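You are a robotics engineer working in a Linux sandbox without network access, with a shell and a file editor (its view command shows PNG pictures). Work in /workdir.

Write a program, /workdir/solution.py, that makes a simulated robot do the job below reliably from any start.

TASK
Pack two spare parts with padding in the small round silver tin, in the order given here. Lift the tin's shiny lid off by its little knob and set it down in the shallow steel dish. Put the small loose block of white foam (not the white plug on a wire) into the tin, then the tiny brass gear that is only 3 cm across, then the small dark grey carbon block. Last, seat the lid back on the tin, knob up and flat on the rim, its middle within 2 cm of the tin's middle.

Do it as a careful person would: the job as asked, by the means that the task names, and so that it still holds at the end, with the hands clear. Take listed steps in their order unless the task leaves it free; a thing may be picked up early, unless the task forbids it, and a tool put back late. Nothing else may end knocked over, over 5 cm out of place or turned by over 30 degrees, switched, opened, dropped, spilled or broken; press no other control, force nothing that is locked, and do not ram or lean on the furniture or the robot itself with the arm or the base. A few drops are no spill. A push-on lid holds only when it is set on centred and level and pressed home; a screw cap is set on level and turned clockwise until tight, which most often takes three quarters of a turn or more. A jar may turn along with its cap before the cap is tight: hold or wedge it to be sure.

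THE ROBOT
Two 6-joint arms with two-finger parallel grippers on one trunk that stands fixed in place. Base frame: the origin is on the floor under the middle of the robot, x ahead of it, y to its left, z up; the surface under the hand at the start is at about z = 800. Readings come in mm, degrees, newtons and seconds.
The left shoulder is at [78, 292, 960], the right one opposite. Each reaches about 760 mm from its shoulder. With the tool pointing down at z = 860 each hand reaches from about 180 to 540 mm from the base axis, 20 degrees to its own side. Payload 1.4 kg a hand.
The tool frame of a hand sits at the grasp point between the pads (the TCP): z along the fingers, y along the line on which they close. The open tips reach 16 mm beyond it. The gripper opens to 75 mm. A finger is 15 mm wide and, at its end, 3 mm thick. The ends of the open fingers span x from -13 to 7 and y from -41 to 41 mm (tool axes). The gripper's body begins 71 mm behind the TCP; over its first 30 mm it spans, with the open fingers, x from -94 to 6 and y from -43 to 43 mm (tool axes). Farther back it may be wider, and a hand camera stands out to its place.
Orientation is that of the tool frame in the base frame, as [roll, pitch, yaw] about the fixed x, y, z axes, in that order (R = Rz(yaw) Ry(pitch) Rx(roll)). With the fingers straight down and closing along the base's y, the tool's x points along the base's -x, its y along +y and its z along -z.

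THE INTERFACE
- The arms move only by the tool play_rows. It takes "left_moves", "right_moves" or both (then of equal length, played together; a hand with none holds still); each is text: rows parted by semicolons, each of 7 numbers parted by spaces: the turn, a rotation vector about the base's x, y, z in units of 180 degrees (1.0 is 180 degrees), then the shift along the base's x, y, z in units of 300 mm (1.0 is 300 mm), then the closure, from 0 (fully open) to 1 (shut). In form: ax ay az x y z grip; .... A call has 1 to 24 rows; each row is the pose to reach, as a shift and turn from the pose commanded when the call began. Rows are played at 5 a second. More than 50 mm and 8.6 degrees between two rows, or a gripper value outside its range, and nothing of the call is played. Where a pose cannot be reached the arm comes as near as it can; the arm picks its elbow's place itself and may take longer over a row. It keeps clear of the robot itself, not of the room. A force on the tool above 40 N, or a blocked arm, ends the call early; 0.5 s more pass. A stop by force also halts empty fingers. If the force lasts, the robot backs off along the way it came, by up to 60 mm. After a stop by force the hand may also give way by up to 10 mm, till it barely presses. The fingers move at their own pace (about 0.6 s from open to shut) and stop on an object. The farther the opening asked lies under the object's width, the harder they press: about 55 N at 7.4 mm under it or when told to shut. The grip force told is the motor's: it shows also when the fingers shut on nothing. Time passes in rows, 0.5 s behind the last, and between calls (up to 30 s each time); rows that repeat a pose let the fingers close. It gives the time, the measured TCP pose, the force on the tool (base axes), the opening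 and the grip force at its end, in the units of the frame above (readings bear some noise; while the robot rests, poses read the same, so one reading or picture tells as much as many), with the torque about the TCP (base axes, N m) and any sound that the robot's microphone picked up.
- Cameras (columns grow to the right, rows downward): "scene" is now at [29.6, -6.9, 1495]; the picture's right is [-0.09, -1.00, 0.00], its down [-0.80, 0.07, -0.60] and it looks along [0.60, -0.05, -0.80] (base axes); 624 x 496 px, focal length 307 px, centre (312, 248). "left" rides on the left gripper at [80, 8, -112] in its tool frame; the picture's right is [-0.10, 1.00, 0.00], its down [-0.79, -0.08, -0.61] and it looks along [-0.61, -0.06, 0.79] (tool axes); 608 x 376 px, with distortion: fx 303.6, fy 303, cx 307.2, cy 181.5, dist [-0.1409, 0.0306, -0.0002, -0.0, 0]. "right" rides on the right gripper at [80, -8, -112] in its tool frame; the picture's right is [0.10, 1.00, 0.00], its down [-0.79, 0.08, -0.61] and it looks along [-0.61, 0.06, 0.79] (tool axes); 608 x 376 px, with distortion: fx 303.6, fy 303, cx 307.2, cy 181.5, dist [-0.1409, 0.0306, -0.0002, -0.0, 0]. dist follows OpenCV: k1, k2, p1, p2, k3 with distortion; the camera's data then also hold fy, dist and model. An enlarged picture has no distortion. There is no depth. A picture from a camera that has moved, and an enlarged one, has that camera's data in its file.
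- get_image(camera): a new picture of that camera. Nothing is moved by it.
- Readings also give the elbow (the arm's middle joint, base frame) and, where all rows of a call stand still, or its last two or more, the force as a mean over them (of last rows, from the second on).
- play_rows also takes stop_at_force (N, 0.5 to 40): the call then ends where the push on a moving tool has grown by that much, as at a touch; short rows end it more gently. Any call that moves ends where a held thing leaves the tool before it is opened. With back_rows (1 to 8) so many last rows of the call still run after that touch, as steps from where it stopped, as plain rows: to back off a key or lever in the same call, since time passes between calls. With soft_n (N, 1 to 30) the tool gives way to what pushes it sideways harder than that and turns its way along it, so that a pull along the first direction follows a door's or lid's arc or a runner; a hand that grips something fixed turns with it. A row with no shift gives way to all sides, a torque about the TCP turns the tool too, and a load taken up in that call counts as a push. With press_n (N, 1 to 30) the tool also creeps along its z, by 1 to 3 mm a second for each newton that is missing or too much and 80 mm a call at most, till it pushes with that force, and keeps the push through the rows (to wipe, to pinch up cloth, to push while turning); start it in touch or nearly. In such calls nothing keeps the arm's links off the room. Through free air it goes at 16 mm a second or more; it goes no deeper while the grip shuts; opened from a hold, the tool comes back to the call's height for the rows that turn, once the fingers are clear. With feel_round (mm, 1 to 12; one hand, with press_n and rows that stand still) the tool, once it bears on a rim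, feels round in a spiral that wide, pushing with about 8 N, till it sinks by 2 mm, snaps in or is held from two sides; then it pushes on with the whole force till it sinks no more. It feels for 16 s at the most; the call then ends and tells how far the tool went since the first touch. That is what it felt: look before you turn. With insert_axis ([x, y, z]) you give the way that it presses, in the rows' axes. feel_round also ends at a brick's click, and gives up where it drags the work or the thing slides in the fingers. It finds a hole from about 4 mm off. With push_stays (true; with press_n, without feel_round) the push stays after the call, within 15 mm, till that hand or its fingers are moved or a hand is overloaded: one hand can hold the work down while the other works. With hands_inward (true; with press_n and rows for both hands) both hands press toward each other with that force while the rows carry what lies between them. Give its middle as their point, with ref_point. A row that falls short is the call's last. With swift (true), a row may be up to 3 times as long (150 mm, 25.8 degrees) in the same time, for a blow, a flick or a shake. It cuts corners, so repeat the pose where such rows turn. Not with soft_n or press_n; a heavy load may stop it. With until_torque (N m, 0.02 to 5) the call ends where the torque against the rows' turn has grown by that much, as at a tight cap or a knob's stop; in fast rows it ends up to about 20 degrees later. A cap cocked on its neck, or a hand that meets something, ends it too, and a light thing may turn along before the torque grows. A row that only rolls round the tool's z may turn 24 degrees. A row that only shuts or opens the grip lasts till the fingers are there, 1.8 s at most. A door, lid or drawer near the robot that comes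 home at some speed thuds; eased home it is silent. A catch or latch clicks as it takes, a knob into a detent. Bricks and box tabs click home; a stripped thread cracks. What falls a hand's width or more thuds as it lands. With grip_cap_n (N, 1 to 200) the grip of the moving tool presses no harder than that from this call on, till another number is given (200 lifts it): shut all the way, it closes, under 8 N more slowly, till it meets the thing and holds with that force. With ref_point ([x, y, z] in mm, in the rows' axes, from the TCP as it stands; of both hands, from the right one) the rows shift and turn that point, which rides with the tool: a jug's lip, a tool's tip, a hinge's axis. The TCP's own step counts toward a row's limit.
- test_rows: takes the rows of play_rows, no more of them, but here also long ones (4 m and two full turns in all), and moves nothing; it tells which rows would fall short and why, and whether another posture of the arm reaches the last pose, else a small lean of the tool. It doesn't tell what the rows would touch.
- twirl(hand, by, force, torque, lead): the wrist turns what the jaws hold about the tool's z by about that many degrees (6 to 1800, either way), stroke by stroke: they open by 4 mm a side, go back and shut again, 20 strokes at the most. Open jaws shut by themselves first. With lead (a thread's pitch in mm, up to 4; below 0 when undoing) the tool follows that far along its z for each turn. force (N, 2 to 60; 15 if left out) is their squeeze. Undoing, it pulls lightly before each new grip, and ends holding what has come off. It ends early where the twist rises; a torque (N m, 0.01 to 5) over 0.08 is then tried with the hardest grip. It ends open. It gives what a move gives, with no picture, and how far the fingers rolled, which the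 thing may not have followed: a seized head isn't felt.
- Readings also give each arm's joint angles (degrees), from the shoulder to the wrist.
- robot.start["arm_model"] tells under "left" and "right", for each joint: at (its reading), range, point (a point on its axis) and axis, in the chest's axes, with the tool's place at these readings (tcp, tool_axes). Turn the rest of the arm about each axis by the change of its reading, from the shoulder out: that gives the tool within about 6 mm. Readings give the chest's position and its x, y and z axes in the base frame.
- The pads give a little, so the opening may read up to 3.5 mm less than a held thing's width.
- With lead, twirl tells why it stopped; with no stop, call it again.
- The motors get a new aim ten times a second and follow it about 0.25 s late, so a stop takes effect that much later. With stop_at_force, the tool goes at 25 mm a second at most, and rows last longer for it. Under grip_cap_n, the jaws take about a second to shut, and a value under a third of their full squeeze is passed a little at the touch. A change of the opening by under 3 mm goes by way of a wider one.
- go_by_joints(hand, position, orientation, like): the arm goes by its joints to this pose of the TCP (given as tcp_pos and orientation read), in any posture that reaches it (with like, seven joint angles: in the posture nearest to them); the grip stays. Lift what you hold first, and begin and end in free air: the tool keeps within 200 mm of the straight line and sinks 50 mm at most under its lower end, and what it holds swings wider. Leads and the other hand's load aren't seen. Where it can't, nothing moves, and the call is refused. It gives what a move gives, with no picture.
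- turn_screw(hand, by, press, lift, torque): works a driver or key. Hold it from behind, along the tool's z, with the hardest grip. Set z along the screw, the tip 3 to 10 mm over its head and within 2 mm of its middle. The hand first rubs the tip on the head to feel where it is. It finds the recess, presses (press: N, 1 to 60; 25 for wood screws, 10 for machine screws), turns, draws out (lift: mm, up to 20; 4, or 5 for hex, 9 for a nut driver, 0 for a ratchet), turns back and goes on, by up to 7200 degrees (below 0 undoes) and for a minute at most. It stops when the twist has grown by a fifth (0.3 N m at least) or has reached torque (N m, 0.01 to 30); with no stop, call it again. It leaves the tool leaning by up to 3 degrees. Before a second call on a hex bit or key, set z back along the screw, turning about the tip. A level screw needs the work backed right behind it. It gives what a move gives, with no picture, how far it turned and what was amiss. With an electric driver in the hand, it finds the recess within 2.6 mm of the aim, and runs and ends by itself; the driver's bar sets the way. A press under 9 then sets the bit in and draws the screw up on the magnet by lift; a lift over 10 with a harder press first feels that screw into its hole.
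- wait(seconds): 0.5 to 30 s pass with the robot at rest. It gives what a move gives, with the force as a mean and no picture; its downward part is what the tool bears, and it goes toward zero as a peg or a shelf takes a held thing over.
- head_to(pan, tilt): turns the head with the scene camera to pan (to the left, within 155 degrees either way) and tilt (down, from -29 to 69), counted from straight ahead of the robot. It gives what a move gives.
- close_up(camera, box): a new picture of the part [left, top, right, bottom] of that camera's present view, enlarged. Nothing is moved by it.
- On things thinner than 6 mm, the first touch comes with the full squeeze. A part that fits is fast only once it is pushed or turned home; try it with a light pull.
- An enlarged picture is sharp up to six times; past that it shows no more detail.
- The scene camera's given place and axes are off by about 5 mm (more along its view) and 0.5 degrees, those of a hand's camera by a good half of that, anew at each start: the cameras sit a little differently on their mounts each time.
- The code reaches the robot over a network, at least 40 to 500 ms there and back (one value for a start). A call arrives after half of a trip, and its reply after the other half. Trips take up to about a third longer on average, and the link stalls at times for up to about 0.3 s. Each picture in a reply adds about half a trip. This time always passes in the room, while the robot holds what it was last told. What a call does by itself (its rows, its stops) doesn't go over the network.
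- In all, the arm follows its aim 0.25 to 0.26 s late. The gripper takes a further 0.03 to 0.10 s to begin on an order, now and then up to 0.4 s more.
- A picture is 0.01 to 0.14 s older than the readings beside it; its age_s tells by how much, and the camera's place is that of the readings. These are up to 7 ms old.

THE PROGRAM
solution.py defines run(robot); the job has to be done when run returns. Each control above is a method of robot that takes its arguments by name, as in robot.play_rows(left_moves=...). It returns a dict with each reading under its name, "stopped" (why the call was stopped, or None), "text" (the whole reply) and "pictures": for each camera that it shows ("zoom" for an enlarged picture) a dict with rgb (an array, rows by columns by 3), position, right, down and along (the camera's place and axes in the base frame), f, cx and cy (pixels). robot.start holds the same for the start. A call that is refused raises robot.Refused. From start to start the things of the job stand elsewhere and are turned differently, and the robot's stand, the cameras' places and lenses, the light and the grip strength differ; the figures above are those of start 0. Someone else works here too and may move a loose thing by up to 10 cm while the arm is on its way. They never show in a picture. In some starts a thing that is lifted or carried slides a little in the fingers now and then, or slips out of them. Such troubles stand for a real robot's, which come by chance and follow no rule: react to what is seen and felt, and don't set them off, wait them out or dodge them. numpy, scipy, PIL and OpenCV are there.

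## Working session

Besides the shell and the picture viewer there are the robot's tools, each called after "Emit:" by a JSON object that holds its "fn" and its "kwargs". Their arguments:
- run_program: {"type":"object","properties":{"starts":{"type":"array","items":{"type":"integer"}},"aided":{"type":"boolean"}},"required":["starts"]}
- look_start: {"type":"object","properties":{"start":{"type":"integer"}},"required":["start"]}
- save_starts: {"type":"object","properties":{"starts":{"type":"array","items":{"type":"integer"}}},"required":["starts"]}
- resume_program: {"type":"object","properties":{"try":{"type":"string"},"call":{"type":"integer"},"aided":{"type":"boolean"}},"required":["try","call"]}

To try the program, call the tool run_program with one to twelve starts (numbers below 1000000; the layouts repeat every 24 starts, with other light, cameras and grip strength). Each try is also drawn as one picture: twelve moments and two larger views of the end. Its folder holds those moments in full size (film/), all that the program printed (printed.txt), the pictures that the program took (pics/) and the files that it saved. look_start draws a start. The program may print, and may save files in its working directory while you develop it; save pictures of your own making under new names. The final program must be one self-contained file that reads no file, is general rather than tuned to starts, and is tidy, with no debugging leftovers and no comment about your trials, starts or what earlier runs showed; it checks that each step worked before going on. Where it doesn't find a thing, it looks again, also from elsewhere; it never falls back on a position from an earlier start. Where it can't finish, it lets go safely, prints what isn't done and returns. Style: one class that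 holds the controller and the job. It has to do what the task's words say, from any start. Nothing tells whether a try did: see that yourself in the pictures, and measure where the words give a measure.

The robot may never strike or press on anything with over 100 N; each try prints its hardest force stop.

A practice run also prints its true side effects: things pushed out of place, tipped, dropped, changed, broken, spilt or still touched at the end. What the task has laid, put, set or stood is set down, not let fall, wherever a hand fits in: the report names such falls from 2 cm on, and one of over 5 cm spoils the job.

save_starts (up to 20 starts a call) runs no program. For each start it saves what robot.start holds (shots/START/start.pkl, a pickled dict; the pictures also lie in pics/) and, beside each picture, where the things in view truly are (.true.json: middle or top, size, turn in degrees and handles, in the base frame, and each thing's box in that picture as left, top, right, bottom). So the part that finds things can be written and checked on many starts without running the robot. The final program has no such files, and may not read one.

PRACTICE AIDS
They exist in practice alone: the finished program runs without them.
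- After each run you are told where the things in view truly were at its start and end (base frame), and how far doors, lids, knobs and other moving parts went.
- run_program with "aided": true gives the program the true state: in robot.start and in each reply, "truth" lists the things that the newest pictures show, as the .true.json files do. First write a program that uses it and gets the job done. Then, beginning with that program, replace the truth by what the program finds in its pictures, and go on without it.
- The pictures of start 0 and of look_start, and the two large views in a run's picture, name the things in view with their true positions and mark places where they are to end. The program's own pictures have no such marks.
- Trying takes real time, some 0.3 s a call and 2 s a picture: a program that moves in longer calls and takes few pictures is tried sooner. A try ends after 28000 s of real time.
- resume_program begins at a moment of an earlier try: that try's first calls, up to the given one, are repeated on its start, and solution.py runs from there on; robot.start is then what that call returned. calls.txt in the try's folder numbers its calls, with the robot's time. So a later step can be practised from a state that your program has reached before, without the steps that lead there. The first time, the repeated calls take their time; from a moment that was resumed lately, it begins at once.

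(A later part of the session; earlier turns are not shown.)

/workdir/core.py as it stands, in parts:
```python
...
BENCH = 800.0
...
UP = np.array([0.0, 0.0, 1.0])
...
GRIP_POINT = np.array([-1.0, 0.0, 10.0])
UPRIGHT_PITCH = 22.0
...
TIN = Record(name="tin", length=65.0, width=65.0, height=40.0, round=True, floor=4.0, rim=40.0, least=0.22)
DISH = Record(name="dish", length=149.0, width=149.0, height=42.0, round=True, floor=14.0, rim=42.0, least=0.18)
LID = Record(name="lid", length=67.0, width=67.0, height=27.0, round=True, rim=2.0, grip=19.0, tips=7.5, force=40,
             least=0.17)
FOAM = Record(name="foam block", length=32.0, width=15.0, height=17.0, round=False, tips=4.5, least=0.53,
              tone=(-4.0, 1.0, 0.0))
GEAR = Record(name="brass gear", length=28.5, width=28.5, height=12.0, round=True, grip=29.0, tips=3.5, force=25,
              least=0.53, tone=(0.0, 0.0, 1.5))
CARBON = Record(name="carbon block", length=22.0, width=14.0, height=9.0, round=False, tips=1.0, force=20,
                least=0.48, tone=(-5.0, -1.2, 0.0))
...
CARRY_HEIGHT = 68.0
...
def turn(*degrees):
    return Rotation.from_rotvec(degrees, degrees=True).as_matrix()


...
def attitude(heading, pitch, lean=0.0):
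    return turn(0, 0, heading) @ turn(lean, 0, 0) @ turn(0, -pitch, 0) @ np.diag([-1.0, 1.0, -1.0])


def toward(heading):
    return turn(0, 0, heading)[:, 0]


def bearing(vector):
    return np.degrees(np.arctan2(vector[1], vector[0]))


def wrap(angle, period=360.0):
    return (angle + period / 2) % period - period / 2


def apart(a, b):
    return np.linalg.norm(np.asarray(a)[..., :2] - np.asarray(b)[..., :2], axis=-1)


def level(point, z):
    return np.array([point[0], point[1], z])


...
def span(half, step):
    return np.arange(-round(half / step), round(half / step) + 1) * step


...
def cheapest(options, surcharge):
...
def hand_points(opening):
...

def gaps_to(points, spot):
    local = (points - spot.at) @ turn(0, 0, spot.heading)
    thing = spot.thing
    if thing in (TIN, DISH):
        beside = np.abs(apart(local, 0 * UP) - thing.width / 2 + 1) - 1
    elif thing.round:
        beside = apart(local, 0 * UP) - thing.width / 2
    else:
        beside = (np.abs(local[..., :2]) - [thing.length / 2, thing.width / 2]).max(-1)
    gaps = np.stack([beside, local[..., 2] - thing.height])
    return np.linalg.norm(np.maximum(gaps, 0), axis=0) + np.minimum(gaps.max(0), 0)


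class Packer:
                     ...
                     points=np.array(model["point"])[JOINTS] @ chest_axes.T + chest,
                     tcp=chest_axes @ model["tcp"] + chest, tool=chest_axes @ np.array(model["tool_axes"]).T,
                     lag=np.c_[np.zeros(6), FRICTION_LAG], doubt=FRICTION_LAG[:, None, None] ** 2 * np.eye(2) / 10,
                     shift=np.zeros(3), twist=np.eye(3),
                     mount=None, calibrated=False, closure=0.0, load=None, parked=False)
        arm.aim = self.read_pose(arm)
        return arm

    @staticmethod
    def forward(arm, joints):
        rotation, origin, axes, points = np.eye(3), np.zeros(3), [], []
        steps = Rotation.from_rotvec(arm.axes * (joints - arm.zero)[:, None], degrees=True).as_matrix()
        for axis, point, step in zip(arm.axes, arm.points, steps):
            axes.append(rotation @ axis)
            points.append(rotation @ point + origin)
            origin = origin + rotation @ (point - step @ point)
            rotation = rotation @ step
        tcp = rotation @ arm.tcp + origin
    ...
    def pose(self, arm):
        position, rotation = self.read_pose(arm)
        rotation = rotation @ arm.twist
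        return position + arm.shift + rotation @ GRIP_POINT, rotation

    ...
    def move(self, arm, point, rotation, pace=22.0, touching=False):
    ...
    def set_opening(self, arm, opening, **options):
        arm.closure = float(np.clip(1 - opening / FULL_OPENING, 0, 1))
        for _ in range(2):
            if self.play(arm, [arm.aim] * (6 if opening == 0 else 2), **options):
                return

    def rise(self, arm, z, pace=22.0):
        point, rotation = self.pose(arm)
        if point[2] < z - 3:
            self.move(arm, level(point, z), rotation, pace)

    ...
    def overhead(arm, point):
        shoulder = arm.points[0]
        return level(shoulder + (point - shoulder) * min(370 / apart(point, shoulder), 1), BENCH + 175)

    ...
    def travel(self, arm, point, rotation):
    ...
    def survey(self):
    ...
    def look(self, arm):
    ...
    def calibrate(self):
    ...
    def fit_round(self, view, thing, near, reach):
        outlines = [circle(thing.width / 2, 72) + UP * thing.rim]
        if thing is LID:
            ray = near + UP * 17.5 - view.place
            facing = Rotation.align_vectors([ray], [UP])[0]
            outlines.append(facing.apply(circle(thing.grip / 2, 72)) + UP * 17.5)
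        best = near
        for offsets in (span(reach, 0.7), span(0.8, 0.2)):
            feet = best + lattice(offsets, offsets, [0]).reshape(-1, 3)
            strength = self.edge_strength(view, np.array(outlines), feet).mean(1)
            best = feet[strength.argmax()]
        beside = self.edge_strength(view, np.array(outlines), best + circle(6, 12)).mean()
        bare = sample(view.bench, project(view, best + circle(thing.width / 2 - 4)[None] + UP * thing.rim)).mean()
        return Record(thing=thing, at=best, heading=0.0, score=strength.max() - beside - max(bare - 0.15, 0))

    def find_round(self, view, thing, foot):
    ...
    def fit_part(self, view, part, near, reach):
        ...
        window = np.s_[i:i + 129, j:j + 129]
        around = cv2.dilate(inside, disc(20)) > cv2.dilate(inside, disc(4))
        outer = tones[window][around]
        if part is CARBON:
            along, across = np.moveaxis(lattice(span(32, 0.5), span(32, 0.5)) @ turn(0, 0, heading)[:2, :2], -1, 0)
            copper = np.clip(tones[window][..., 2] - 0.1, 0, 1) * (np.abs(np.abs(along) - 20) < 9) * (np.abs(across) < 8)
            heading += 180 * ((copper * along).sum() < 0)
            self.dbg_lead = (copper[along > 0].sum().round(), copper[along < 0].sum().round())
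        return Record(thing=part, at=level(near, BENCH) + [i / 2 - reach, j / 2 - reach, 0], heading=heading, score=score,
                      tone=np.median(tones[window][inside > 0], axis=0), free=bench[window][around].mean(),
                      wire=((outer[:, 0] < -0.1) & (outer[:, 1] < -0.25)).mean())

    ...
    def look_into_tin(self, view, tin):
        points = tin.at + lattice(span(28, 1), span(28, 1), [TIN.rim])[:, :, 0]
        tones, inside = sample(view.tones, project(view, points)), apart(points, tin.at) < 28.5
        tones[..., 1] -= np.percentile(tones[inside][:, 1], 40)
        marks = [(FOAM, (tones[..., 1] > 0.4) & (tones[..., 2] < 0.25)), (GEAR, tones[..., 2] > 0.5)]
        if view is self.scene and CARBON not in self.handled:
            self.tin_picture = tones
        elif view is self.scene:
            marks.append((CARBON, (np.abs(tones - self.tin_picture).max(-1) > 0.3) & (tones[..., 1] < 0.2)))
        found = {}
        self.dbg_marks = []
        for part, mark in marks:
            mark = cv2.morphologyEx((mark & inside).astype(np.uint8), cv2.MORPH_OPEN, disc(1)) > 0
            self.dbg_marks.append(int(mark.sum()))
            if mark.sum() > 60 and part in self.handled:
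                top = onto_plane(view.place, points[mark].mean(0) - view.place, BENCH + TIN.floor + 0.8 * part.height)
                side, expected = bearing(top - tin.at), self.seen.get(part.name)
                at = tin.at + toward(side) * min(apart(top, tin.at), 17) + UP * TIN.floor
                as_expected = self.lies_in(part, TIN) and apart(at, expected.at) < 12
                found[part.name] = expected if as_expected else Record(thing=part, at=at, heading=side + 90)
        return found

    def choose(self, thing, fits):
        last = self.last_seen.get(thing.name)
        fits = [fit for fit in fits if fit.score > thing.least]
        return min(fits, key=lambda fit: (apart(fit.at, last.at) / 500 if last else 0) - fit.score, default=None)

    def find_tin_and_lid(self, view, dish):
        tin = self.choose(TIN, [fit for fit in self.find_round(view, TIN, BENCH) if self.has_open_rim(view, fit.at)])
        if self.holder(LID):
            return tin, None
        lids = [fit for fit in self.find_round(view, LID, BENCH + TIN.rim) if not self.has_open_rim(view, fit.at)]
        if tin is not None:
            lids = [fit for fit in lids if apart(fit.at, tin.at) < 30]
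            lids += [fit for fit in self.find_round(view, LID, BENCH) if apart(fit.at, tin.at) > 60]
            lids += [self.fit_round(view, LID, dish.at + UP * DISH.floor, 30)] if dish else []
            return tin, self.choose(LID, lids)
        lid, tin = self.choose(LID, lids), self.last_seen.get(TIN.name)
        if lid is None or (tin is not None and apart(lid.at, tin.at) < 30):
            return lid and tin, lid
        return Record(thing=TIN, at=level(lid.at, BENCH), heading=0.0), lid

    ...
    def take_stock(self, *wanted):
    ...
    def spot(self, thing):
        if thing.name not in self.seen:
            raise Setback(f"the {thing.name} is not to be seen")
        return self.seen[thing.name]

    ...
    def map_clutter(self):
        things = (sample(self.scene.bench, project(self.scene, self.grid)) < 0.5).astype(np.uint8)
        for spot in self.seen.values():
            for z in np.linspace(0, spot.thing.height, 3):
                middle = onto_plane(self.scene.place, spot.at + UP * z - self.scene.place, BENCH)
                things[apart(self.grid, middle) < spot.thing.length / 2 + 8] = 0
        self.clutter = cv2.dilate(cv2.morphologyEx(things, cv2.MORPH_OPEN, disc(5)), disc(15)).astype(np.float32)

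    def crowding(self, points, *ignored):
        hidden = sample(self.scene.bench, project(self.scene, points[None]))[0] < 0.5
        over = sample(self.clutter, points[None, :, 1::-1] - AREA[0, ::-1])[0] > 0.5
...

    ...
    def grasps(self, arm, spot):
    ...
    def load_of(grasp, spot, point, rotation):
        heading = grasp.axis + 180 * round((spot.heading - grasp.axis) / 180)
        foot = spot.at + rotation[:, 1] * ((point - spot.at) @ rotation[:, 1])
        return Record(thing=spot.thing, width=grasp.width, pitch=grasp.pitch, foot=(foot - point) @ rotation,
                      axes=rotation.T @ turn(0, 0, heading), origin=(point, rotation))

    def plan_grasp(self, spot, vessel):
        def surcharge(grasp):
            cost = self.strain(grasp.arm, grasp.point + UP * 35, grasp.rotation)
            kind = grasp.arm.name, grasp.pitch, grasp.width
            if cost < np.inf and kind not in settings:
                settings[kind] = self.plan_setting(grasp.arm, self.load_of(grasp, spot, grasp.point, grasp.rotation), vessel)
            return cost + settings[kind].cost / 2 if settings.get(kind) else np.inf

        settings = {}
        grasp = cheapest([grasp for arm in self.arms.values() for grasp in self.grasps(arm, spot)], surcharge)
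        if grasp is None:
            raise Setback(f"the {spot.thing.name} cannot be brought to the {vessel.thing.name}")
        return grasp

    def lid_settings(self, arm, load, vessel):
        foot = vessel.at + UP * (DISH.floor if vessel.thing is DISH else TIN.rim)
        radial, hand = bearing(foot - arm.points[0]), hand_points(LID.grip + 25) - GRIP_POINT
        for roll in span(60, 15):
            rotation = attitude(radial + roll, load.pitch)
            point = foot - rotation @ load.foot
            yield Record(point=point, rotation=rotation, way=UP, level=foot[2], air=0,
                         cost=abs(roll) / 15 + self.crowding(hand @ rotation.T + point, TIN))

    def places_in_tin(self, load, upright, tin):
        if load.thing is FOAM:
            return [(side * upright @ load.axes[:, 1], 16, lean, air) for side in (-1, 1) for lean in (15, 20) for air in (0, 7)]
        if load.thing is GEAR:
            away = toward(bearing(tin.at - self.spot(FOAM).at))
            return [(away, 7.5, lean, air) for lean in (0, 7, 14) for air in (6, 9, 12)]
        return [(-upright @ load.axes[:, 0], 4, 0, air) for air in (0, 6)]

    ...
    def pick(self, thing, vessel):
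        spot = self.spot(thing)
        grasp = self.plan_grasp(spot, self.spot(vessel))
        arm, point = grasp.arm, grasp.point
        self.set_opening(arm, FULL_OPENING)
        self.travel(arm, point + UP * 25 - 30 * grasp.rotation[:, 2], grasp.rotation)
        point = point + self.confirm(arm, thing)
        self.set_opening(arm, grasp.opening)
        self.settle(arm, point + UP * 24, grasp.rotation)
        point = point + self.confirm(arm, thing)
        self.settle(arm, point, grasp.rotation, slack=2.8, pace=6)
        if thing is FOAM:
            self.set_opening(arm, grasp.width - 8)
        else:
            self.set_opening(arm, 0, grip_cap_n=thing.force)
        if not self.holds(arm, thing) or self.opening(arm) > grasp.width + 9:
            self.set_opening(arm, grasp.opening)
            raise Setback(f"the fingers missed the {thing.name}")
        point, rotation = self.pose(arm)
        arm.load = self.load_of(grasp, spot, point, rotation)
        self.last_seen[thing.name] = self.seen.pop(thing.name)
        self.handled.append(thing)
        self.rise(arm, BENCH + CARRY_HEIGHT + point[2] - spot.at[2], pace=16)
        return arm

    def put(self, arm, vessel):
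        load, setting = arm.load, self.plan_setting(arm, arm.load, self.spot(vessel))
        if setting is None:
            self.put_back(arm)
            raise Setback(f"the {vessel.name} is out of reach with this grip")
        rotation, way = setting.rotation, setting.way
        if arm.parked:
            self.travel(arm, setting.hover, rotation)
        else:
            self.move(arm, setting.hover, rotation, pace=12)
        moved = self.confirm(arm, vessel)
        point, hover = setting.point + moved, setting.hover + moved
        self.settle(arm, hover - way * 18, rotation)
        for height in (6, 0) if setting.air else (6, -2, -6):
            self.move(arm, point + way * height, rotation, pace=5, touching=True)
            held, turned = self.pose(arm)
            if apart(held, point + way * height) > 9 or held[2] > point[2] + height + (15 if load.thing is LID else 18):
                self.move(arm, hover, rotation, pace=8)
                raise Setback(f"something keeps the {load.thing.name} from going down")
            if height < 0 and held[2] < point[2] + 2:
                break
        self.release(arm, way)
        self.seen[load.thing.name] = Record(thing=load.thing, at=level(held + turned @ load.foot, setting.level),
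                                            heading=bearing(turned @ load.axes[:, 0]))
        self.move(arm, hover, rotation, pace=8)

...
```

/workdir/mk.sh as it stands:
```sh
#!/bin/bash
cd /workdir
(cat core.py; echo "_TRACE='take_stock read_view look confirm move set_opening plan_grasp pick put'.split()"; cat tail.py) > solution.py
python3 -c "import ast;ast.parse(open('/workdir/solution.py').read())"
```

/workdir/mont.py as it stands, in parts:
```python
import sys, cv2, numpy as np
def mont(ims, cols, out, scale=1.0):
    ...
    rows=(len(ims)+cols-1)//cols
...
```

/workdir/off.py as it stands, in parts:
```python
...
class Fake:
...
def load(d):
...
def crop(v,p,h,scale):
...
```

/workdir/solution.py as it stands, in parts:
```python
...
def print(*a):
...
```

```bash
cd /workdir && python3 - <<'E'
s=open('core.py').read()
def rep(a,b,n=1):
    global s
    assert s.count(a)==n,(s.count(a),a)
    s=s.replace(a,b)
rep('''def gaps_to(points, spot):
    local = (points - spot.at) @ turn(0, 0, spot.heading)
''','''def make_spot(thing, at, heading=0.0, axis=UP, **details):
    return Record(thing=thing, at=at, heading=heading, axis=axis, **details)


def facing(axis):
    return Rotation.align_vectors([axis], [UP])[0].as_matrix()


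def leans(axis):
    return axis[2] < np.cos(np.radians(6))


def gaps_to(points, spot):
    local = (points - spot.at) @ facing(spot.axis) @ turn(0, 0, spot.heading)
''')
rep("Record(thing=thing, at=best, heading=0.0, score","make_spot(thing, best, score")
rep("""Record(thing=part, at=level(near, BENCH) + [i / 2 - reach, j / 2 - reach, 0], heading=heading, score=score,
                      tone=np.median(tones[window][inside > 0], axis=0), free=bench[window][around].mean(),
                      wire=""","""make_spot(part, level(near, BENCH) + [i / 2 - reach, j / 2 - reach, 0], heading, score=score,
                         tone=np.median(tones[window][inside > 0], axis=0), free=bench[window][around].mean(),
                         wire=""")
rep("Record(thing=part, at=at, heading=side + 90)","make_spot(part, at, side + 90)")
rep("Record(thing=TIN, at=level(lid.at, BENCH), heading=0.0)","make_spot(TIN, level(lid.at, BENCH))")
rep("""Record(thing=load.thing, at=level(held + turned @ load.foot, setting.level),
                                            heading=bearing(turned @ load.axes[:, 0]))""","""make_spot(load.thing, level(held + turned @ load.foot, setting.level),
                                               bearing(turned @ load.axes[:, 0]))""")
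rep("LID = Record(name=\"lid\", length=67.0, width=67.0, height=27.0, round=True, rim=2.0, grip=19.0, tips=7.5, force=40,\n             least",
    "LID = Record(name=\"lid\", length=67.0, width=67.0, height=27.0, round=True, rim=2.0, grip=19.0, tips=7.5, force=40,\n             knob=17.5, least")
rep('''    @staticmethod
    def load_of(''','''    def knob_grasps(self, arm, spot):
        knob, radial = spot.at + LID.knob * spot.axis, bearing(spot.at - arm.points[0])
        opening = LID.grip + 16
        hand, frame = hand_points(opening) - GRIP_POINT, facing(spot.axis)
        for roll, pitch, lean in product(span(105, 15), (8, 15, 22, 30, 38), span(20, 10)):
            rotation = attitude(radial + roll, pitch, lean)
            points = hand @ rotation.T + knob
            local = (points - spot.at) @ frame
            clear = np.maximum(apart(local, 0 * UP) - LID.width / 2, local[:, 2] - 4).min()
            cost = (abs(roll) / 40 + abs(pitch - UPRIGHT_PITCH) / 8 + abs(lean) / 10 + 10 * abs(rotation[:, 1] @ spot.axis)
                    + 4 * max(4 - clear, 0) + self.crowding(points, LID))
            yield Record(arm=arm, point=knob, rotation=rotation, width=LID.grip, opening=opening, pitch=pitch, axis=0.0,
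                         cost=cost)

    @staticmethod
    def load_of(''')
rep('''                      axes=rotation.T @ turn(0, 0, heading), origin=(point, rotation))''',
'''                      axes=rotation.T @ facing(spot.axis) @ turn(0, 0, heading), origin=(point, rotation),
                      leaning=leans(spot.axis))''')
rep('''        grasp = cheapest([grasp for arm in self.arms.values() for grasp in self.grasps(arm, spot)], surcharge)
''','''        grasps = self.knob_grasps if leans(spot.axis) else self.grasps
        grasp = cheapest([grasp for arm in self.arms.values() for grasp in grasps(arm, spot)], surcharge)
''')
a=s.index("        for roll in span(60, 15):\n            rotation = attitude(radial + roll, load.pitch)");b=s.index("    def places_in_tin")
s=s[:a]+'''        pitches, sways = ((8, 15, 22, 30, 38, 46), span(20, 10)) if load.leaning else ([load.pitch], [0])
        for roll, pitch, lean in product(span(60, 15), pitches, sways):
            rotation = attitude(radial + roll, pitch, lean)
            slope = np.linalg.norm((rotation @ load.axes)[:2, 2])
            point = foot - rotation @ load.foot + UP * slope * LID.width / 2
            yield Record(point=point, rotation=rotation, way=UP, level=foot[2], air=0,
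                         cost=abs(roll) / 15 + 10 * slope + self.crowding(hand @ rotation.T + point, TIN, LID))

'''+s[b:]
rep("self.rise(arm, BENCH + CARRY_HEIGHT + point[2] - spot.at[2], pace=16)",
    "lowest = spot.at[2] - np.linalg.norm(spot.axis[:2]) * thing.width / 2\n        self.rise(arm, BENCH + CARRY_HEIGHT + point[2] - lowest, pace=16)")
open('core.py','w').write(s)
E
sed -i 's/P.seen\[th.name\]=Record(thing=th,at=\([^;]*\),heading=/P.seen[th.name]=make_spot(th,\1,/g' t6.py
cat > drop.py <<'E'

def run(robot):
    P = Packer(robot); data = []
    def truth(name): return next((t for t in P.readings['truth'] if t['name'] == name), None)
    def true_lid(off):
        t = truth('plug'); c = np.array(t['centre']); h = np.array(t['handles'][0]) - c
        axis = turn(*t['tilt'] * np.cross(UP, toward(bearing(h)))) @ UP
        return make_spot(LID, c - 13.5 * axis + off, 0.0, axis)
    try:
        P.calibrate(); P.take_stock(LID, DISH)
        off = level(P.seen['tin'].at - truth('dross tin')['centre'], 0)
        confirm = P.confirm
        for d, side in _DROPS:
            tin, dish = P.seen['tin'].at, P.seen['dish'].at
            arm = P.pick(LID, DISH); p, R = P.pose(arm); way = bearing(dish - tin)
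            P.move(arm, level(tin + d * toward(way) + side * toward(way + 90), p[2]), R, 12)
            arm.load = None; P.set_opening(arm, 45); before = P.scene; seen = dict(P.seen)
            views = [P.survey()]; lid = true_lid(off); t = truth('plug'); tt = truth('dross tin')
            for a in P.arms.values():
                point = level(lid.at, BENCH + 150); point = level(P.overhead(a, point), BENCH + 150)
                P.set_opening(a, 75); P.travel(a, point, attitude(bearing(point - a.points[0]), 15)); views.append(P.look(a))
            P.survey()
            P.seen['lid'] = lid; P.seen['tin'].at = level(tt['centre'] + off, BENCH); P.map_clutter()
            o = f"drop {d},{side}: centre {t['centre']} tilt {t['tilt']} to {wrap(bearing(lid.axis) - way):.0f} at d={apart(lid.at, P.seen['tin'].at):.0f} D={apart(dish, tin):.0f}"
            data.append(dict(before=before, views=views, lid=lid, seen=_pk.loads(_pk.dumps(P.seen))))
            def cheat(arm, thing):
                if thing is not LID: return confirm(arm, thing)
                views.append(P.look(arm)); return np.zeros(3)
            P.confirm = cheat
            try:
                if t['tilt'] > 100: print(o, 'upside down'); break
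                arm = P.pick(LID, DISH); o += f" | held tilt {truth('plug')['tilt']} op {P.opening(arm)}"
                P.put(arm, DISH); o += f" | put {truth('plug')['centre']} tilt {truth('plug')['tilt']} tin {truth('dross tin')['centre']}"
            finally:
                print(o)
            P.confirm = confirm
            P.take_stock(LID, TIN); P.put(P.pick(LID, TIN), TIN); P.take_stock(LID, DISH)
    except Exception:
        print(_tb.format_exc()[-300:])
    for item in data:
        for v in item['views'] + [item['before']]:
            for k in ('logs', 'tones', 'bench'): setattr(v, k, getattr(v, k).astype(np.float16))
    _pk.dump(data, open('drops.pkl', 'wb')); open('log.txt', 'w').write('\n'.join(str(l) for l in _L) + '\n')
E
cat > mkdrop.sh <<'E'
#!/bin/bash
./mk.sh; (echo "_DROPS=$1"; cat drop.py) >> solution.py
E
chmod +x mkdrop.sh; ./mkdrop.sh "[(15,0),(100,0),(28,0),(85,0),(70,0),(55,0),(42,0)]"
```

```text
(no output)
```

Emit:
{"fn": "run_program", "kwargs": {"starts": [69,10], "aided": true}}

```text
start 69: the program ran to its end; ended at 334 s after 198 calls; force stops 0; side effects: none; picture: runs/017_start69/film.png
truly, at the start (base frame, mm): plug middle [410.0, 0.0, 853.0], turned 180.0 degrees; steel parts dish middle [550.0, -30.0, 821.0], turned 180.0 degrees; foam piece middle [375.0, -139.0, 809.0]; dross tin middle [410.0, 0.0, 820.0], turned 180.0 degrees; brass pinion middle [353.0, 229.0, 806.0], turned 87.0 degrees; carbon brush middle [541.0, 149.0, 804.0], turned 130.0 degrees; output shaft middle [396.0, -212.0, 850.0], turned to -0.0 degrees (shut -2.0, open 2.0); worm gearbox middle [416.0, -269.0, 859.0], turned -164.0 degrees; output shaft middle [569.0, -146.0, 850.0], turned to -0.0 degrees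 (shut -2.0, open 2.0); output shaft middle [518.0, -276.0, 850.0], turned to -0.0 degrees (shut -2.0, open 2.0); worm gearbox middle [575.0, -207.0, 859.0], turned -178.0 degrees; worm gearbox middle [541.0, -333.0, 859.0], turned -162.0 degrees; worm gearbox middle [413.0, -454.0, 859.0], turned -80.0 degrees; output shaft middle [414.0, -457.0, 850.0], turned to 0.0 degrees (shut -2.0, open 2.0); white connector middle [626.0, -132.0, 808.0], turned -108.0 degrees; shaft sleeve middle [644.0, 347.0, 820.0], turned -71.0 degrees
truly, at the end (base frame, mm): plug middle [540.0, -32.0, 827.0], turned 135.0 degrees; steel parts dish middle [550.0, -30.0, 821.0], turned 180.0 degrees; foam piece middle [375.0, -139.0, 809.0]; dross tin middle [410.0, 0.0, 820.0], turned -180.0 degrees; brass pinion middle [353.0, 229.0, 806.0], turned 87.0 degrees; carbon brush middle [541.0, 149.0, 804.0], turned 130.0 degrees; output shaft middle [569.0, -146.0, 850.0], turned to -0.0 degrees (shut -2.0, open 2.0); white connector middle [626.0, -132.0, 808.0], turned -108.0 degrees; worm gearbox middle [575.0, -207.0, 859.0], turned -178.0 degrees; sensor lead middle [720.0, 13.0, 812.0]; output shaft middle [730.0, -136.0, 850.0], turned to -0.0 degrees (shut -2.0, open 2.0); output shaft middle [396.0, -212.0, 850.0], turned to -0.0 degrees (shut -2.0, open 2.0); worm gearbox middle [721.0, -197.0, 859.0], turned 168.0 degrees; motor controller middle [771.0, -112.0, 818.0], turned 152.0 degrees; worm gearbox middle [416.0, -269.0, 859.0], turned -164.0 degrees; phase lead middle [807.0, 32.0, 883.0]
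truly, parts that move: output shaft turns from -2 (shut) to 2 (open) degrees: -0 at the start, -0 to -0 on the way, -0 at the end; output shaft turns from -2 (shut) to 2 (open) degrees: -0 at the start, -0 to -0 on the way, -0 at the end; output shaft turns from -2 (shut) to 2 (open) degrees: -0 at the start, -0 to -0 on the way, -0 at the end; output shaft turns from -2 (shut) to 2 (open) degrees: 0 at the start, 0 to 0 on the way, 0 at the end; output shaft turns from -2 (shut) to 2 (open) degrees: -0 at the start, -0 to -0 on the way, -0 at the end; output shaft turns from -2 (shut) to 2 (open) degrees: -0 at the start, -0 to -0 on the way, -0 at the end; output shaft turns from -2 (shut) to 2 (open) degrees: -0 at the start, -0 to -0 on the way, -0 at the end
drop 15,0: centre [422.0, -6.0, 853.0] tilt 0 to 13 at d=13 D=141 | held tilt 1 op 19.0 | put [549.0, -34.0, 827.0] tilt 0 tin [410.0, 0.0, 820.0]
drop 100,0: centre [532.0, -45.0, 827.0] tilt 0 to 13 at d=130 D=142 | held tilt 1 op 19.3 | put [545.0, -31.0, 827.0] tilt 0 tin [410.0, 0.0, 820.0]
 in g
    r = f(self, *a, **k); return r
  File "solution.py", line 310, in move
    if self.play(arm, poses):
       ~~~~~~~~~^^^^^^^^^^^^
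  File "solution.py", line 280, in play
    raise Setback(f"the {lost.name} slipped out of the fingers")
<run_path>.Setback: the lid slipped out of the fingers

start 10: the program ran to its end; ended at 1065 s after 670 calls; force stops 0; side effects: none; picture: runs/017_start10/film.png
truly, at the start (base frame, mm): plug middle [410.0, -50.0, 853.0], turned 180.0 degrees; steel parts dish middle [537.0, -52.0, 821.0], turned -92.0 degrees; foam piece middle [375.0, -189.0, 809.0]; dross tin middle [410.0, -50.0, 820.0], turned 180.0 degrees; brass pinion middle [311.0, 87.0, 806.0], turned -11.0 degrees; carbon brush middle [440.0, 170.0, 804.0], turned 28.0 degrees; output shaft middle [396.0, -262.0, 850.0], turned to -0.0 degrees (shut -2.0, open 2.0); worm gearbox middle [416.0, -319.0, 859.0], turned -164.0 degrees; output shaft middle [518.0, -326.0, 850.0], turned to -0.0 degrees (shut -2.0, open 2.0); output shaft middle [569.0, -196.0, 850.0], turned to -0.0 degrees (shut -2.0, open 2.0); worm gearbox middle [575.0, -257.0, 859.0], turned -178.0 degrees; worm gearbox middle [541.0, -383.0, 859.0], turned -162.0 degrees; worm gearbox middle [413.0, -504.0, 859.0], turned -80.0 degrees; output shaft middle [414.0, -507.0, 850.0], turned to 0.0 degrees (shut -2.0, open 2.0); white connector middle [626.0, -182.0, 808.0], turned -108.0 degrees; output shaft middle [332.0, -561.0, 850.0], turned to -0.0 degrees (shut -2.0, open 2.0)
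truly, at the end (base frame, mm): plug middle [410.0, -49.0, 853.0], turned -116.0 degrees; steel parts dish middle [537.0, -53.0, 821.0], turned -92.0 degrees; foam piece middle [375.0, -189.0, 809.0]; dross tin middle [411.0, -49.0, 820.0], turned 180.0 degrees; brass pinion middle [311.0, 87.0, 806.0], turned -11.0 degrees; carbon brush middle [440.0, 170.0, 804.0], turned 28.0 degrees; worm gearbox middle [416.0, -319.0, 859.0], turned -164.0 degrees; output shaft middle [396.0, -262.0, 850.0], turned to -0.0 degrees (shut -2.0, open 2.0); worm gearbox middle [413.0, -504.0, 859.0], turned -80.0 degrees; output shaft middle [414.0, -507.0, 850.0], turned to 0.0 degrees (shut -2.0, open 2.0); output shaft middle [332.0, -561.0, 850.0], turned to -0.0 degrees (shut -2.0, open 2.0); output shaft middle [518.0, -326.0, 850.0], turned to -0.0 degrees (shut -2.0, open 2.0); worm gearbox middle [541.0, -383.0, 859.0], turned -162.0 degrees; worm gearbox middle [321.0, -621.0, 859.0], turned 166.0 degrees; worm gearbox middle [575.0, -257.0, 859.0], turned -178.0 degrees; output shaft middle [569.0, -196.0, 850.0], turned to -0.0 degrees (shut -2.0, open 2.0)
truly, parts that move: output shaft turns from -2 (shut) to 2 (open) degrees: -0 at the start, -0 to -0 on the way, -0 at the end; output shaft turns from -2 (shut) to 2 (open) degrees: -0 at the start, -0 to -0 on the way, -0 at the end; output shaft turns from -2 (shut) to 2 (open) degrees: -0 at the start, -0 to -0 on the way, -0 at the end; output shaft turns from -2 (shut) to 2 (open) degrees: 0 at the start, 0 to 0 on the way, 0 at the end; output shaft turns from -2 (shut) to 2 (open) degrees: -0 at the start, -0 to -0 on the way, -0 at the end; output shaft turns from -2 (shut) to 2 (open) degrees: -0 at the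 start, -0 to -0 on the way, -0 at the end
drop 15,0: centre [426.0, -53.0, 853.0] tilt 0 to 1 at d=16 D=125 | held tilt 1 op 19.1 | put [536.0, -52.0, 827.0] tilt 0 tin [410.0, -50.0, 820.0]
drop 100,0: centre [519.0, -55.0, 827.0] tilt 0 to 0 at d=109 D=126 | held tilt 1 op 19.3 | put [540.0, -48.0, 827.0] tilt 0 tin [410.0, -50.0, 820.0]
drop 28,0: centre [434.0, -54.0, 854.0] tilt 3 to 1 at d=23 D=126 | held tilt 2 op 19.0 | put [539.0, -50.0, 827.0] tilt 0 tin [411.0, -50.0, 820.0]
drop 85,0: centre [488.0, -52.0, 847.0] tilt 44 to 1 at d=68 D=126 | held tilt 45 op 19.4 | put [541.0, -53.0, 827.0] tilt 0 tin [411.0, -50.0, 820.0]
drop 70,0: centre [489.0, -61.0, 847.0] tilt 44 to 10 at d=70 D=126 | held tilt 45 op 19.7 | put [539.0, -51.0, 827.0] tilt 0 tin [411.0, -50.0, 820.0]
drop 55,0: centre [456.0, -53.0, 855.0] tilt 3 to 1 at d=44 D=125 | held tilt 1 op 19.6 | put [538.0, -51.0, 827.0] tilt 0 tin [411.0, -50.0, 820.0]
drop 42,0: centre [448.0, -52.0, 855.0] tilt 3 to 1 at d=36 D=125 | held tilt 2 op 19.7 | put [538.0, -51.0, 827.0] tilt 0 tin [411.0, -49.0, 820.0]
```

```bash
cd /workdir && ./mkdrop.sh "[(95,0),(108,0),(80,5),(30,0),(68,0),(57,-5),(46,0),(38,5)]"; cat > t21.py <<'E'
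from off import *
import glob
def drops():
    for f in sorted(glob.glob('runs/*/drops.pkl')):
        for k,it in enumerate(pickle.load(open(f,'rb'))):
            for v in it['views']+[it['before']]:
                for a in ('logs','tones','bench'): setattr(v,a,getattr(v,a).astype(np.float32))
            N={t.name:t for t in (TIN,DISH,LID,FOAM,GEAR,CARBON)}
            for s in list(it['seen'].values())+[it['lid']]: s.thing=N[s.thing.name]
            yield f.split('/')[1]+f'.{k}',it
if __name__=='__main__':
    rows=[]
    for n,it in drops():
        l=it['lid']
        if not leans(l.axis): continue
        print(n,l.at,l.axis)
        rows.append(np.hstack([cv2.resize(crop(v,l.at+12*l.axis,55*v.focal[0]/np.linalg.norm(v.place-l.at),2),(200,200)) for v in it['views'][:5]]))
    rows=rows[-8:]; rows+=[rows[0]*0]*(len(rows)%2)
    cv2.imwrite('v/a.png',np.vstack([np.hstack(rows[i:i+2])[:, :2000] for i in range(0,len(rows),2)]))
E
```

```text
(no output)
```

Emit:
{"fn": "run_program", "kwargs": {"starts": [12,65], "aided": true}}

```text
start 12: the program ran to its end; ended at 1276 s after 767 calls; force stops 0; side effects: none; picture: runs/018_start12/film.png
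truly, at the start (base frame, mm): plug middle [410.0, -50.0, 853.0], turned 180.0 degrees; steel parts dish middle [550.0, -80.0, 821.0], turned 180.0 degrees; foam piece middle [375.0, -189.0, 809.0]; dross tin middle [410.0, -50.0, 820.0], turned 180.0 degrees; brass pinion middle [475.0, 145.0, 806.0], turned -22.0 degrees; carbon brush middle [393.0, 142.0, 804.0], turned 109.0 degrees; output shaft middle [396.0, -262.0, 850.0], turned to -0.0 degrees (shut -2.0, open 2.0); worm gearbox middle [416.0, -319.0, 859.0], turned -164.0 degrees; output shaft middle [518.0, -326.0, 850.0], turned to -0.0 degrees (shut -2.0, open 2.0); output shaft middle [569.0, -196.0, 850.0], turned to -0.0 degrees (shut -2.0, open 2.0); worm gearbox middle [575.0, -257.0, 859.0], turned -178.0 degrees; worm gearbox middle [541.0, -383.0, 859.0], turned -162.0 degrees; worm gearbox middle [413.0, -504.0, 859.0], turned -80.0 degrees; output shaft middle [414.0, -507.0, 850.0], turned to 0.0 degrees (shut -2.0, open 2.0); white connector middle [626.0, -182.0, 808.0], turned -108.0 degrees; output shaft middle [332.0, -561.0, 850.0], turned to -0.0 degrees (shut -2.0, open 2.0)
truly, at the end (base frame, mm): plug middle [407.0, -50.0, 853.0], turned -101.0 degrees; steel parts dish middle [550.0, -80.0, 821.0], turned 180.0 degrees; foam piece middle [375.0, -189.0, 809.0]; dross tin middle [409.0, -50.0, 820.0], turned 179.0 degrees; brass pinion middle [475.0, 145.0, 806.0], turned -22.0 degrees; carbon brush middle [393.0, 142.0, 804.0], turned 109.0 degrees; worm gearbox middle [416.0, -319.0, 859.0], turned -164.0 degrees; output shaft middle [396.0, -262.0, 850.0], turned to -0.0 degrees (shut -2.0, open 2.0); worm gearbox middle [413.0, -504.0, 859.0], turned -80.0 degrees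; output shaft middle [414.0, -507.0, 850.0], turned to 0.0 degrees (shut -2.0, open 2.0); output shaft middle [332.0, -561.0, 850.0], turned to -0.0 degrees (shut -2.0, open 2.0); output shaft middle [518.0, -326.0, 850.0], turned to -0.0 degrees (shut -2.0, open 2.0); worm gearbox middle [541.0, -383.0, 859.0], turned -162.0 degrees; worm gearbox middle [321.0, -621.0, 859.0], turned 166.0 degrees; worm gearbox middle [575.0, -257.0, 859.0], turned -178.0 degrees; output shaft middle [569.0, -196.0, 850.0], turned to -0.0 degrees (shut -2.0, open 2.0)
truly, parts that move: output shaft turns from -2 (shut) to 2 (open) degrees: -0 at the start, -0 to -0 on the way, -0 at the end; output shaft turns from -2 (shut) to 2 (open) degrees: -0 at the start, -0 to -0 on the way, -0 at the end; output shaft turns from -2 (shut) to 2 (open) degrees: -0 at the start, -0 to -0 on the way, -0 at the end; output shaft turns from -2 (shut) to 2 (open) degrees: 0 at the start, 0 to 0 on the way, 0 at the end; output shaft turns from -2 (shut) to 2 (open) degrees: -0 at the start, -0 to -0 on the way, -0 at the end; output shaft turns from -2 (shut) to 2 (open) degrees: -0 at the start, -0 to -0 on the way, -0 at the end; output shaft turns from -2 (shut) to 2 (open) degrees: -0 at the start, -0 to -0 on the way, -0 at the end
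drop 95,0: centre [516.0, -71.0, 841.0] tilt 25 to -2 at d=102 D=140 | held tilt 26 op 19.6 | put [549.0, -79.0, 827.0] tilt 0 tin [410.0, -50.0, 820.0]
drop 108,0: centre [539.0, -81.0, 827.0] tilt 0 to 11 at d=133 D=141 | held tilt 2 op 20.1 | put [552.0, -75.0, 827.0] tilt 0 tin [410.0, -50.0, 820.0]
drop 80,5: centre [484.0, -59.0, 855.0] tilt 0 to 12 at d=75 D=141 | held tilt 1 op 19.4 | put [554.0, -88.0, 827.0] tilt 0 tin [410.0, -50.0, 820.0]
drop 30,0: centre [439.0, -57.0, 853.0] tilt 0 to 12 at d=29 D=141 | held tilt 2 op 19.0 | put [556.0, -86.0, 827.0] tilt 0 tin [411.0, -50.0, 820.0]
drop 68,0: centre [455.0, -64.0, 834.0] tilt 84 to 179 at d=61 D=141 | held tilt 75 op 19.6 | put [567.0, -89.0, 827.0] tilt 0 tin [410.0, -50.0, 820.0]
drop 57,-5: centre [460.0, -68.0, 855.0] tilt 2 to 12 at d=53 D=142 | held tilt 2 op 19.0 | put [552.0, -84.0, 827.0] tilt 0 tin [410.0, -50.0, 820.0]
drop 46,0: centre [452.0, -61.0, 854.0] tilt 2 to -168 at d=44 D=142 | held tilt 2 op 19.2 | put [553.0, -90.0, 827.0] tilt 0 tin [410.0, -50.0, 820.0]
drop 38,5: centre [463.0, -53.0, 835.0] tilt 55 to -4 at d=42 D=142 | held tilt 55 op 19.6 | put [543.0, -88.0, 827.0] tilt 0 tin [409.0, -50.0, 820.0]

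start 65: the program ran to its end; ended at 1206 s after 644 calls; force stops 0; side effects: sink drain plug is still touched; picture: runs/018_start65/film.png
truly, at the start (base frame, mm): plug middle [460.0, 0.0, 853.0], turned 180.0 degrees; steel parts dish middle [600.0, -30.0, 821.0], turned 180.0 degrees; foam piece middle [425.0, -139.0, 809.0]; dross tin middle [460.0, 0.0, 820.0], turned 180.0 degrees; brass pinion middle [442.0, 128.0, 806.0], turned 130.0 degrees; carbon brush middle [391.0, 48.0, 804.0], turned -96.0 degrees; output shaft middle [446.0, -212.0, 850.0], turned to -0.0 degrees (shut -2.0, open 2.0); worm gearbox middle [466.0, -269.0, 859.0], turned -164.0 degrees; output shaft middle [568.0, -276.0, 850.0], turned to -0.0 degrees (shut -2.0, open 2.0); output shaft middle [619.0, -146.0, 850.0], turned to -0.0 degrees (shut -2.0, open 2.0); worm gearbox middle [625.0, -207.0, 859.0], turned -178.0 degrees; worm gearbox middle [591.0, -333.0, 859.0], turned -162.0 degrees; worm gearbox middle [463.0, -454.0, 859.0], turned -80.0 degrees; output shaft middle [464.0, -457.0, 850.0], turned to 0.0 degrees (shut -2.0, open 2.0)
truly, at the end (base frame, mm): plug middle [594.0, -28.0, 880.0], turned -111.0 degrees; steel parts dish middle [600.0, -30.0, 821.0], turned 180.0 degrees; foam piece middle [425.0, -139.0, 809.0]; dross tin middle [460.0, 1.0, 820.0], turned -179.0 degrees; brass pinion middle [442.0, 128.0, 806.0], turned 130.0 degrees; carbon brush middle [391.0, 48.0, 804.0], turned -96.0 degrees; output shaft middle [619.0, -146.0, 850.0], turned to -0.0 degrees (shut -2.0, open 2.0); white connector middle [676.0, -132.0, 808.0], turned -108.0 degrees; worm gearbox middle [625.0, -207.0, 859.0], turned -178.0 degrees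; sensor lead middle [770.0, 13.0, 812.0]; output shaft middle [780.0, -136.0, 850.0], turned to -0.0 degrees (shut -2.0, open 2.0); output shaft middle [446.0, -212.0, 850.0], turned to -0.0 degrees (shut -2.0, open 2.0); worm gearbox middle [771.0, -197.0, 859.0], turned 168.0 degrees; motor controller middle [821.0, -112.0, 818.0], turned 152.0 degrees; worm gearbox middle [466.0, -269.0, 859.0], turned -164.0 degrees; phase lead middle [857.0, 32.0, 883.0]
truly, parts that move: output shaft turns from -2 (shut) to 2 (open) degrees: -0 at the start, -0 to -0 on the way, -0 at the end; output shaft turns from -2 (shut) to 2 (open) degrees: -0 at the start, -0 to -0 on the way, -0 at the end; output shaft turns from -2 (shut) to 2 (open) degrees: -0 at the start, -0 to -0 on the way, -0 at the end; output shaft turns from -2 (shut) to 2 (open) degrees: 0 at the start, 0 to 0 on the way, 0 at the end; output shaft turns from -2 (shut) to 2 (open) degrees: -0 at the start, -0 to -0 on the way, -0 at the end; output shaft turns from -2 (shut) to 2 (open) degrees: -0 at the start, -0 to -0 on the way, -0 at the end; output shaft turns from -2 (shut) to 2 (open) degrees: -0 at the start, -0 to -0 on the way, -0 at the end
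drop 95,0: centre [555.0, -23.0, 845.0] tilt 38 to 1 at d=89 D=139 | held tilt 38 op 19.7 | put [600.0, -33.0, 827.0] tilt 0 tin [460.0, 0.0, 820.0]
drop 108,0: centre [557.0, -25.0, 844.0] tilt 34 to 1 at d=93 D=140 | held tilt 34 op 20.0 | put [597.0, -37.0, 827.0] tilt 0 tin [460.0, 0.0, 820.0]
drop 80,5: centre [512.0, -2.0, 835.0] tilt 62 to -175 at d=64 D=140 | held tilt 61 op 19.8 | put [620.0, -44.0, 827.0] tilt 0 tin [460.0, 0.0, 820.0]
drop 30,0: centre [483.0, -6.0, 853.0] tilt 0 to 12 at d=24 D=140 | held tilt 1 op 19.7 | put [602.0, -32.0, 827.0] tilt 0 tin [460.0, 1.0, 820.0]
drop 68,0: centre [521.0, -10.0, 855.0] tilt 3 to 12 at d=61 D=140 | held tilt 2 op 19.3 | put [598.0, -34.0, 827.0] tilt 0 tin [460.0, 1.0, 820.0]
drop 57,-5: centre [510.0, -18.0, 855.0] tilt 2 to -168 at d=54 D=140 | held tilt 2 op 19.4 | put [603.0, -30.0, 827.0] tilt 0 tin [460.0, 1.0, 820.0]
drop 46,0: centre [500.0, -10.0, 854.0] tilt 2 to -168 at d=42 D=140 | held tilt 2 op 19.4
g)
                                ~~~~~~~^^^^^^^^^^^^
  File "solution.py", line 951, in g
    r = f(self, *a, **k); return r
  File "solution.py", line 824, in confirm
    raise Setback(f"the {thing.name} is no longer where it was seen")
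<run_path>.Setback: the dish is no longer where it was seen
```

```bash
cd /workdir && grep -E "confirm\(.*dish" -A1 runs/018_start65/log.txt | grep -v "^--" | sed -E 's/mount=[^]]*\]//; s/, /,/g' | tail -8 | cut -c1-190; sed -i 's/for v in it\[.views.\]\[:5\]/for v in it["views"][:4]/; s/(200,200)/(160,160)/' t21.py; python3 t21.py
```

```text
366   706  confirm(right,dish) -> [1.4,0.2,0.0] fit=[594.8,-34.3,800.0]0.00 score=0.18
366   706   look(right) -> view(136,164,[-5.2,4.1,-1.0,-0.1,0.3,0.3])  shift=[-6.0,-13.7,-14.0] twist=[0.2,4.8,-0.7]
459   874  confirm(right,dish) -> [0.7,-1.6,0.0] fit=[594.1,-36.1,800.0]0.00 score=0.15
459   874   look(right) -> view(147,166,[-3.5,2.3,-0.5,-0.1,0.2,0.1])  shift=[-6.1,-13.4,-14.4] twist=[0.2,4.6,-0.7]
551  1037  confirm(right,dish) -> [1.6,0.5,0.0] fit=[594.9,-34.0,800.0]0.00 score=0.15
551  1037   look(right) -> view(136,157,[-4.6,3.1,-0.9,-0.2,0.2,0.2])  shift=[-6.7,-13.3,-14.4] twist=[0.3,4.6,-0.7]
644  1206  confirm(right,dish) -> EXC fit=[605.4,-35.9,800.0]0.00 score=0.01
644  1206   look(right) -> view(129,155,[-5.2,3.3,-0.9,0.1,0.1,0.2])  shift=[-6.9,-13.2,-14.5] twist=[0.2,4.6,-0.6]
017_start10.3 [482.32 -53.7  837.29] [0.69 0.   0.72]
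017_start10.4 [483.45 -64.24 837.29] [0.69 0.11 0.72]
018_start12.0 [508.87 -67.42 828.76] [ 0.41 -0.1   0.91]
018_start12.4 [466.51 -64.71 832.59] [-0.97  0.22  0.1 ]
018_start12.7 [450.77 -47.76 827.26] [ 0.79 -0.23  0.57]
018_start65.0 [544.75 -26.37 834.36] [ 0.6  -0.12  0.79]
018_start65.1 [547.5  -28.52 832.81] [ 0.55 -0.11  0.83]
018_start65.2 [521.73  -8.48 828.66] [-0.88  0.11  0.47]
```

View /workdir/v/a.png

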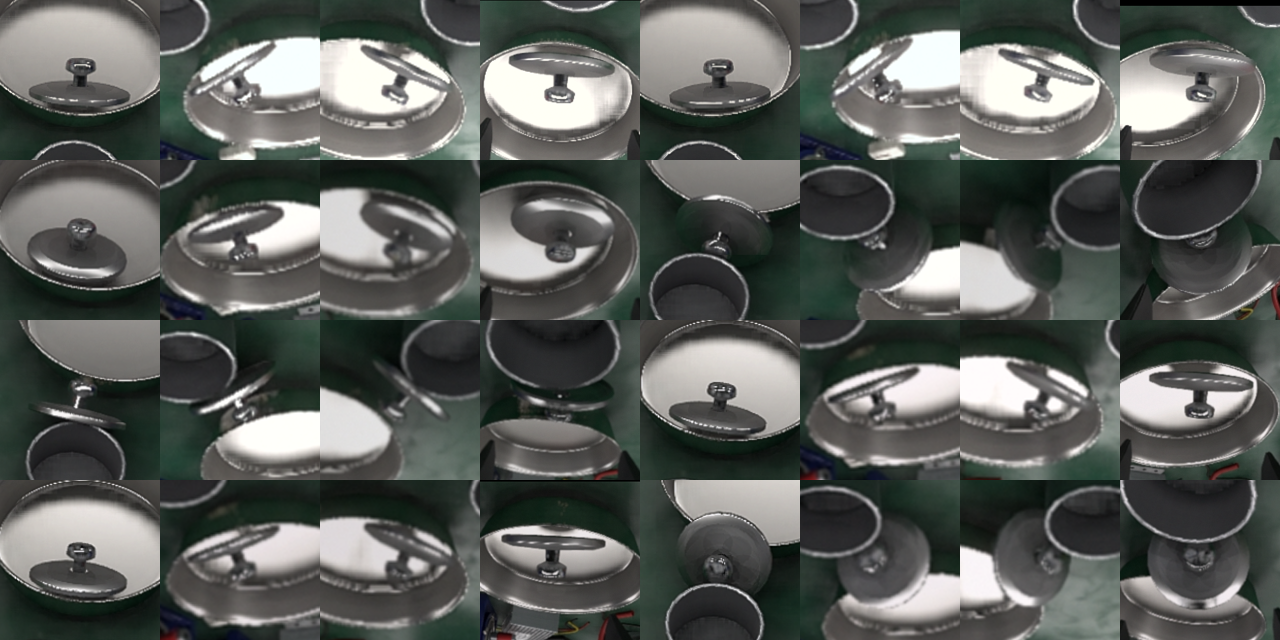

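```bash
cd /workdir && cat > t22.py <<'E'
from t21 import *
st=pickle.load(open('shots/0/start.pkl','rb'))
for n,it in drops():
    P=Packer(Fake(st)); l=it['lid']; v=it['views'][0]; P.scene=v
    P.last_seen=dict(it['seen']); P.last_seen['lid']=make_spot(LID,level(it['seen']['tin'].at,840))
    dish=P.choose(DISH,P.find_round(v,DISH,BENCH)); tin,lid=P.find_tin_and_lid(v,dish)
    f=lambda s,t:'-' if s is None else f"{np.linalg.norm(s.at-t.at):.0f}/{getattr(s,'score',0):.2f}"
    print(n[4:],f"tilt {np.degrees(np.arccos(l.axis[2])):.0f} z{l.at[2]:.0f} d{apart(l.at,it['seen']['tin'].at):.0f}",'dish',f(dish,it['seen']['dish']),'tin',f(tin,it['seen']['tin']),'lid',f(lid,l))
E
python3 t22.py
```

```text
start10.0 tilt 0 z840 d16 dish 0/0.43 tin 2/0.37 lid -
start10.1 tilt 0 z814 d109 dish 0/0.44 tin 1/0.67 lid 2/0.30
start10.2 tilt 3 z841 d23 dish 0/0.36 tin 2/0.41 lid -
start10.3 tilt 44 z837 d68 dish 0/0.42 tin 2/0.68 lid -
start10.4 tilt 44 z837 d70 dish 0/0.42 tin 2/0.68 lid -
start10.5 tilt 3 z842 d44 dish 1/0.33 tin 2/0.50 lid -
start10.6 tilt 3 z842 d36 dish 0/0.35 tin 2/0.46 lid -
start69.0 tilt 0 z840 d13 dish 0/0.42 tin 0/0.00 lid 1/0.43
start69.1 tilt 0 z814 d130 dish 0/0.40 tin 1/0.74 lid 1/0.38
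start12.0 tilt 25 z829 d102 dish 3/0.35 tin 1/0.67 lid -
start12.1 tilt 0 z814 d133 dish 0/0.32 tin 1/0.67 lid 1/0.31
start12.2 tilt 0 z842 d75 dish 3/0.29 tin 1/0.68 lid -
start12.3 tilt 0 z840 d29 dish 0/0.32 tin 2/0.43 lid -
start12.4 tilt 84 z833 d61 dish 3/0.28 tin 1/0.68 lid -
start12.5 tilt 2 z842 d53 dish 2/0.28 tin 2/0.57 lid -
start12.6 tilt 2 z841 d44 dish 0/0.26 tin 2/0.49 lid -
start12.7 tilt 55 z827 d42 dish 0/0.35 tin 2/0.62 lid -
start65.0 tilt 38 z834 d89 dish 0/0.40 tin 2/0.61 lid -
start65.1 tilt 34 z833 d93 dish 0/0.40 tin 2/0.61 lid -
start65.2 tilt 62 z829 d64 dish 0/0.34 tin 2/0.63 lid -
start65.3 tilt 0 z840 d24 dish 0/0.43 tin 2/0.41 lid -
start65.4 tilt 3 z842 d61 dish 0/0.32 tin 2/0.59 lid -
start65.5 tilt 2 z842 d54 dish 0/0.32 tin 2/0.53 lid -
start65.6 tilt 2 z841 d42 dish 0/0.37 tin 2/0.44 lid -
```

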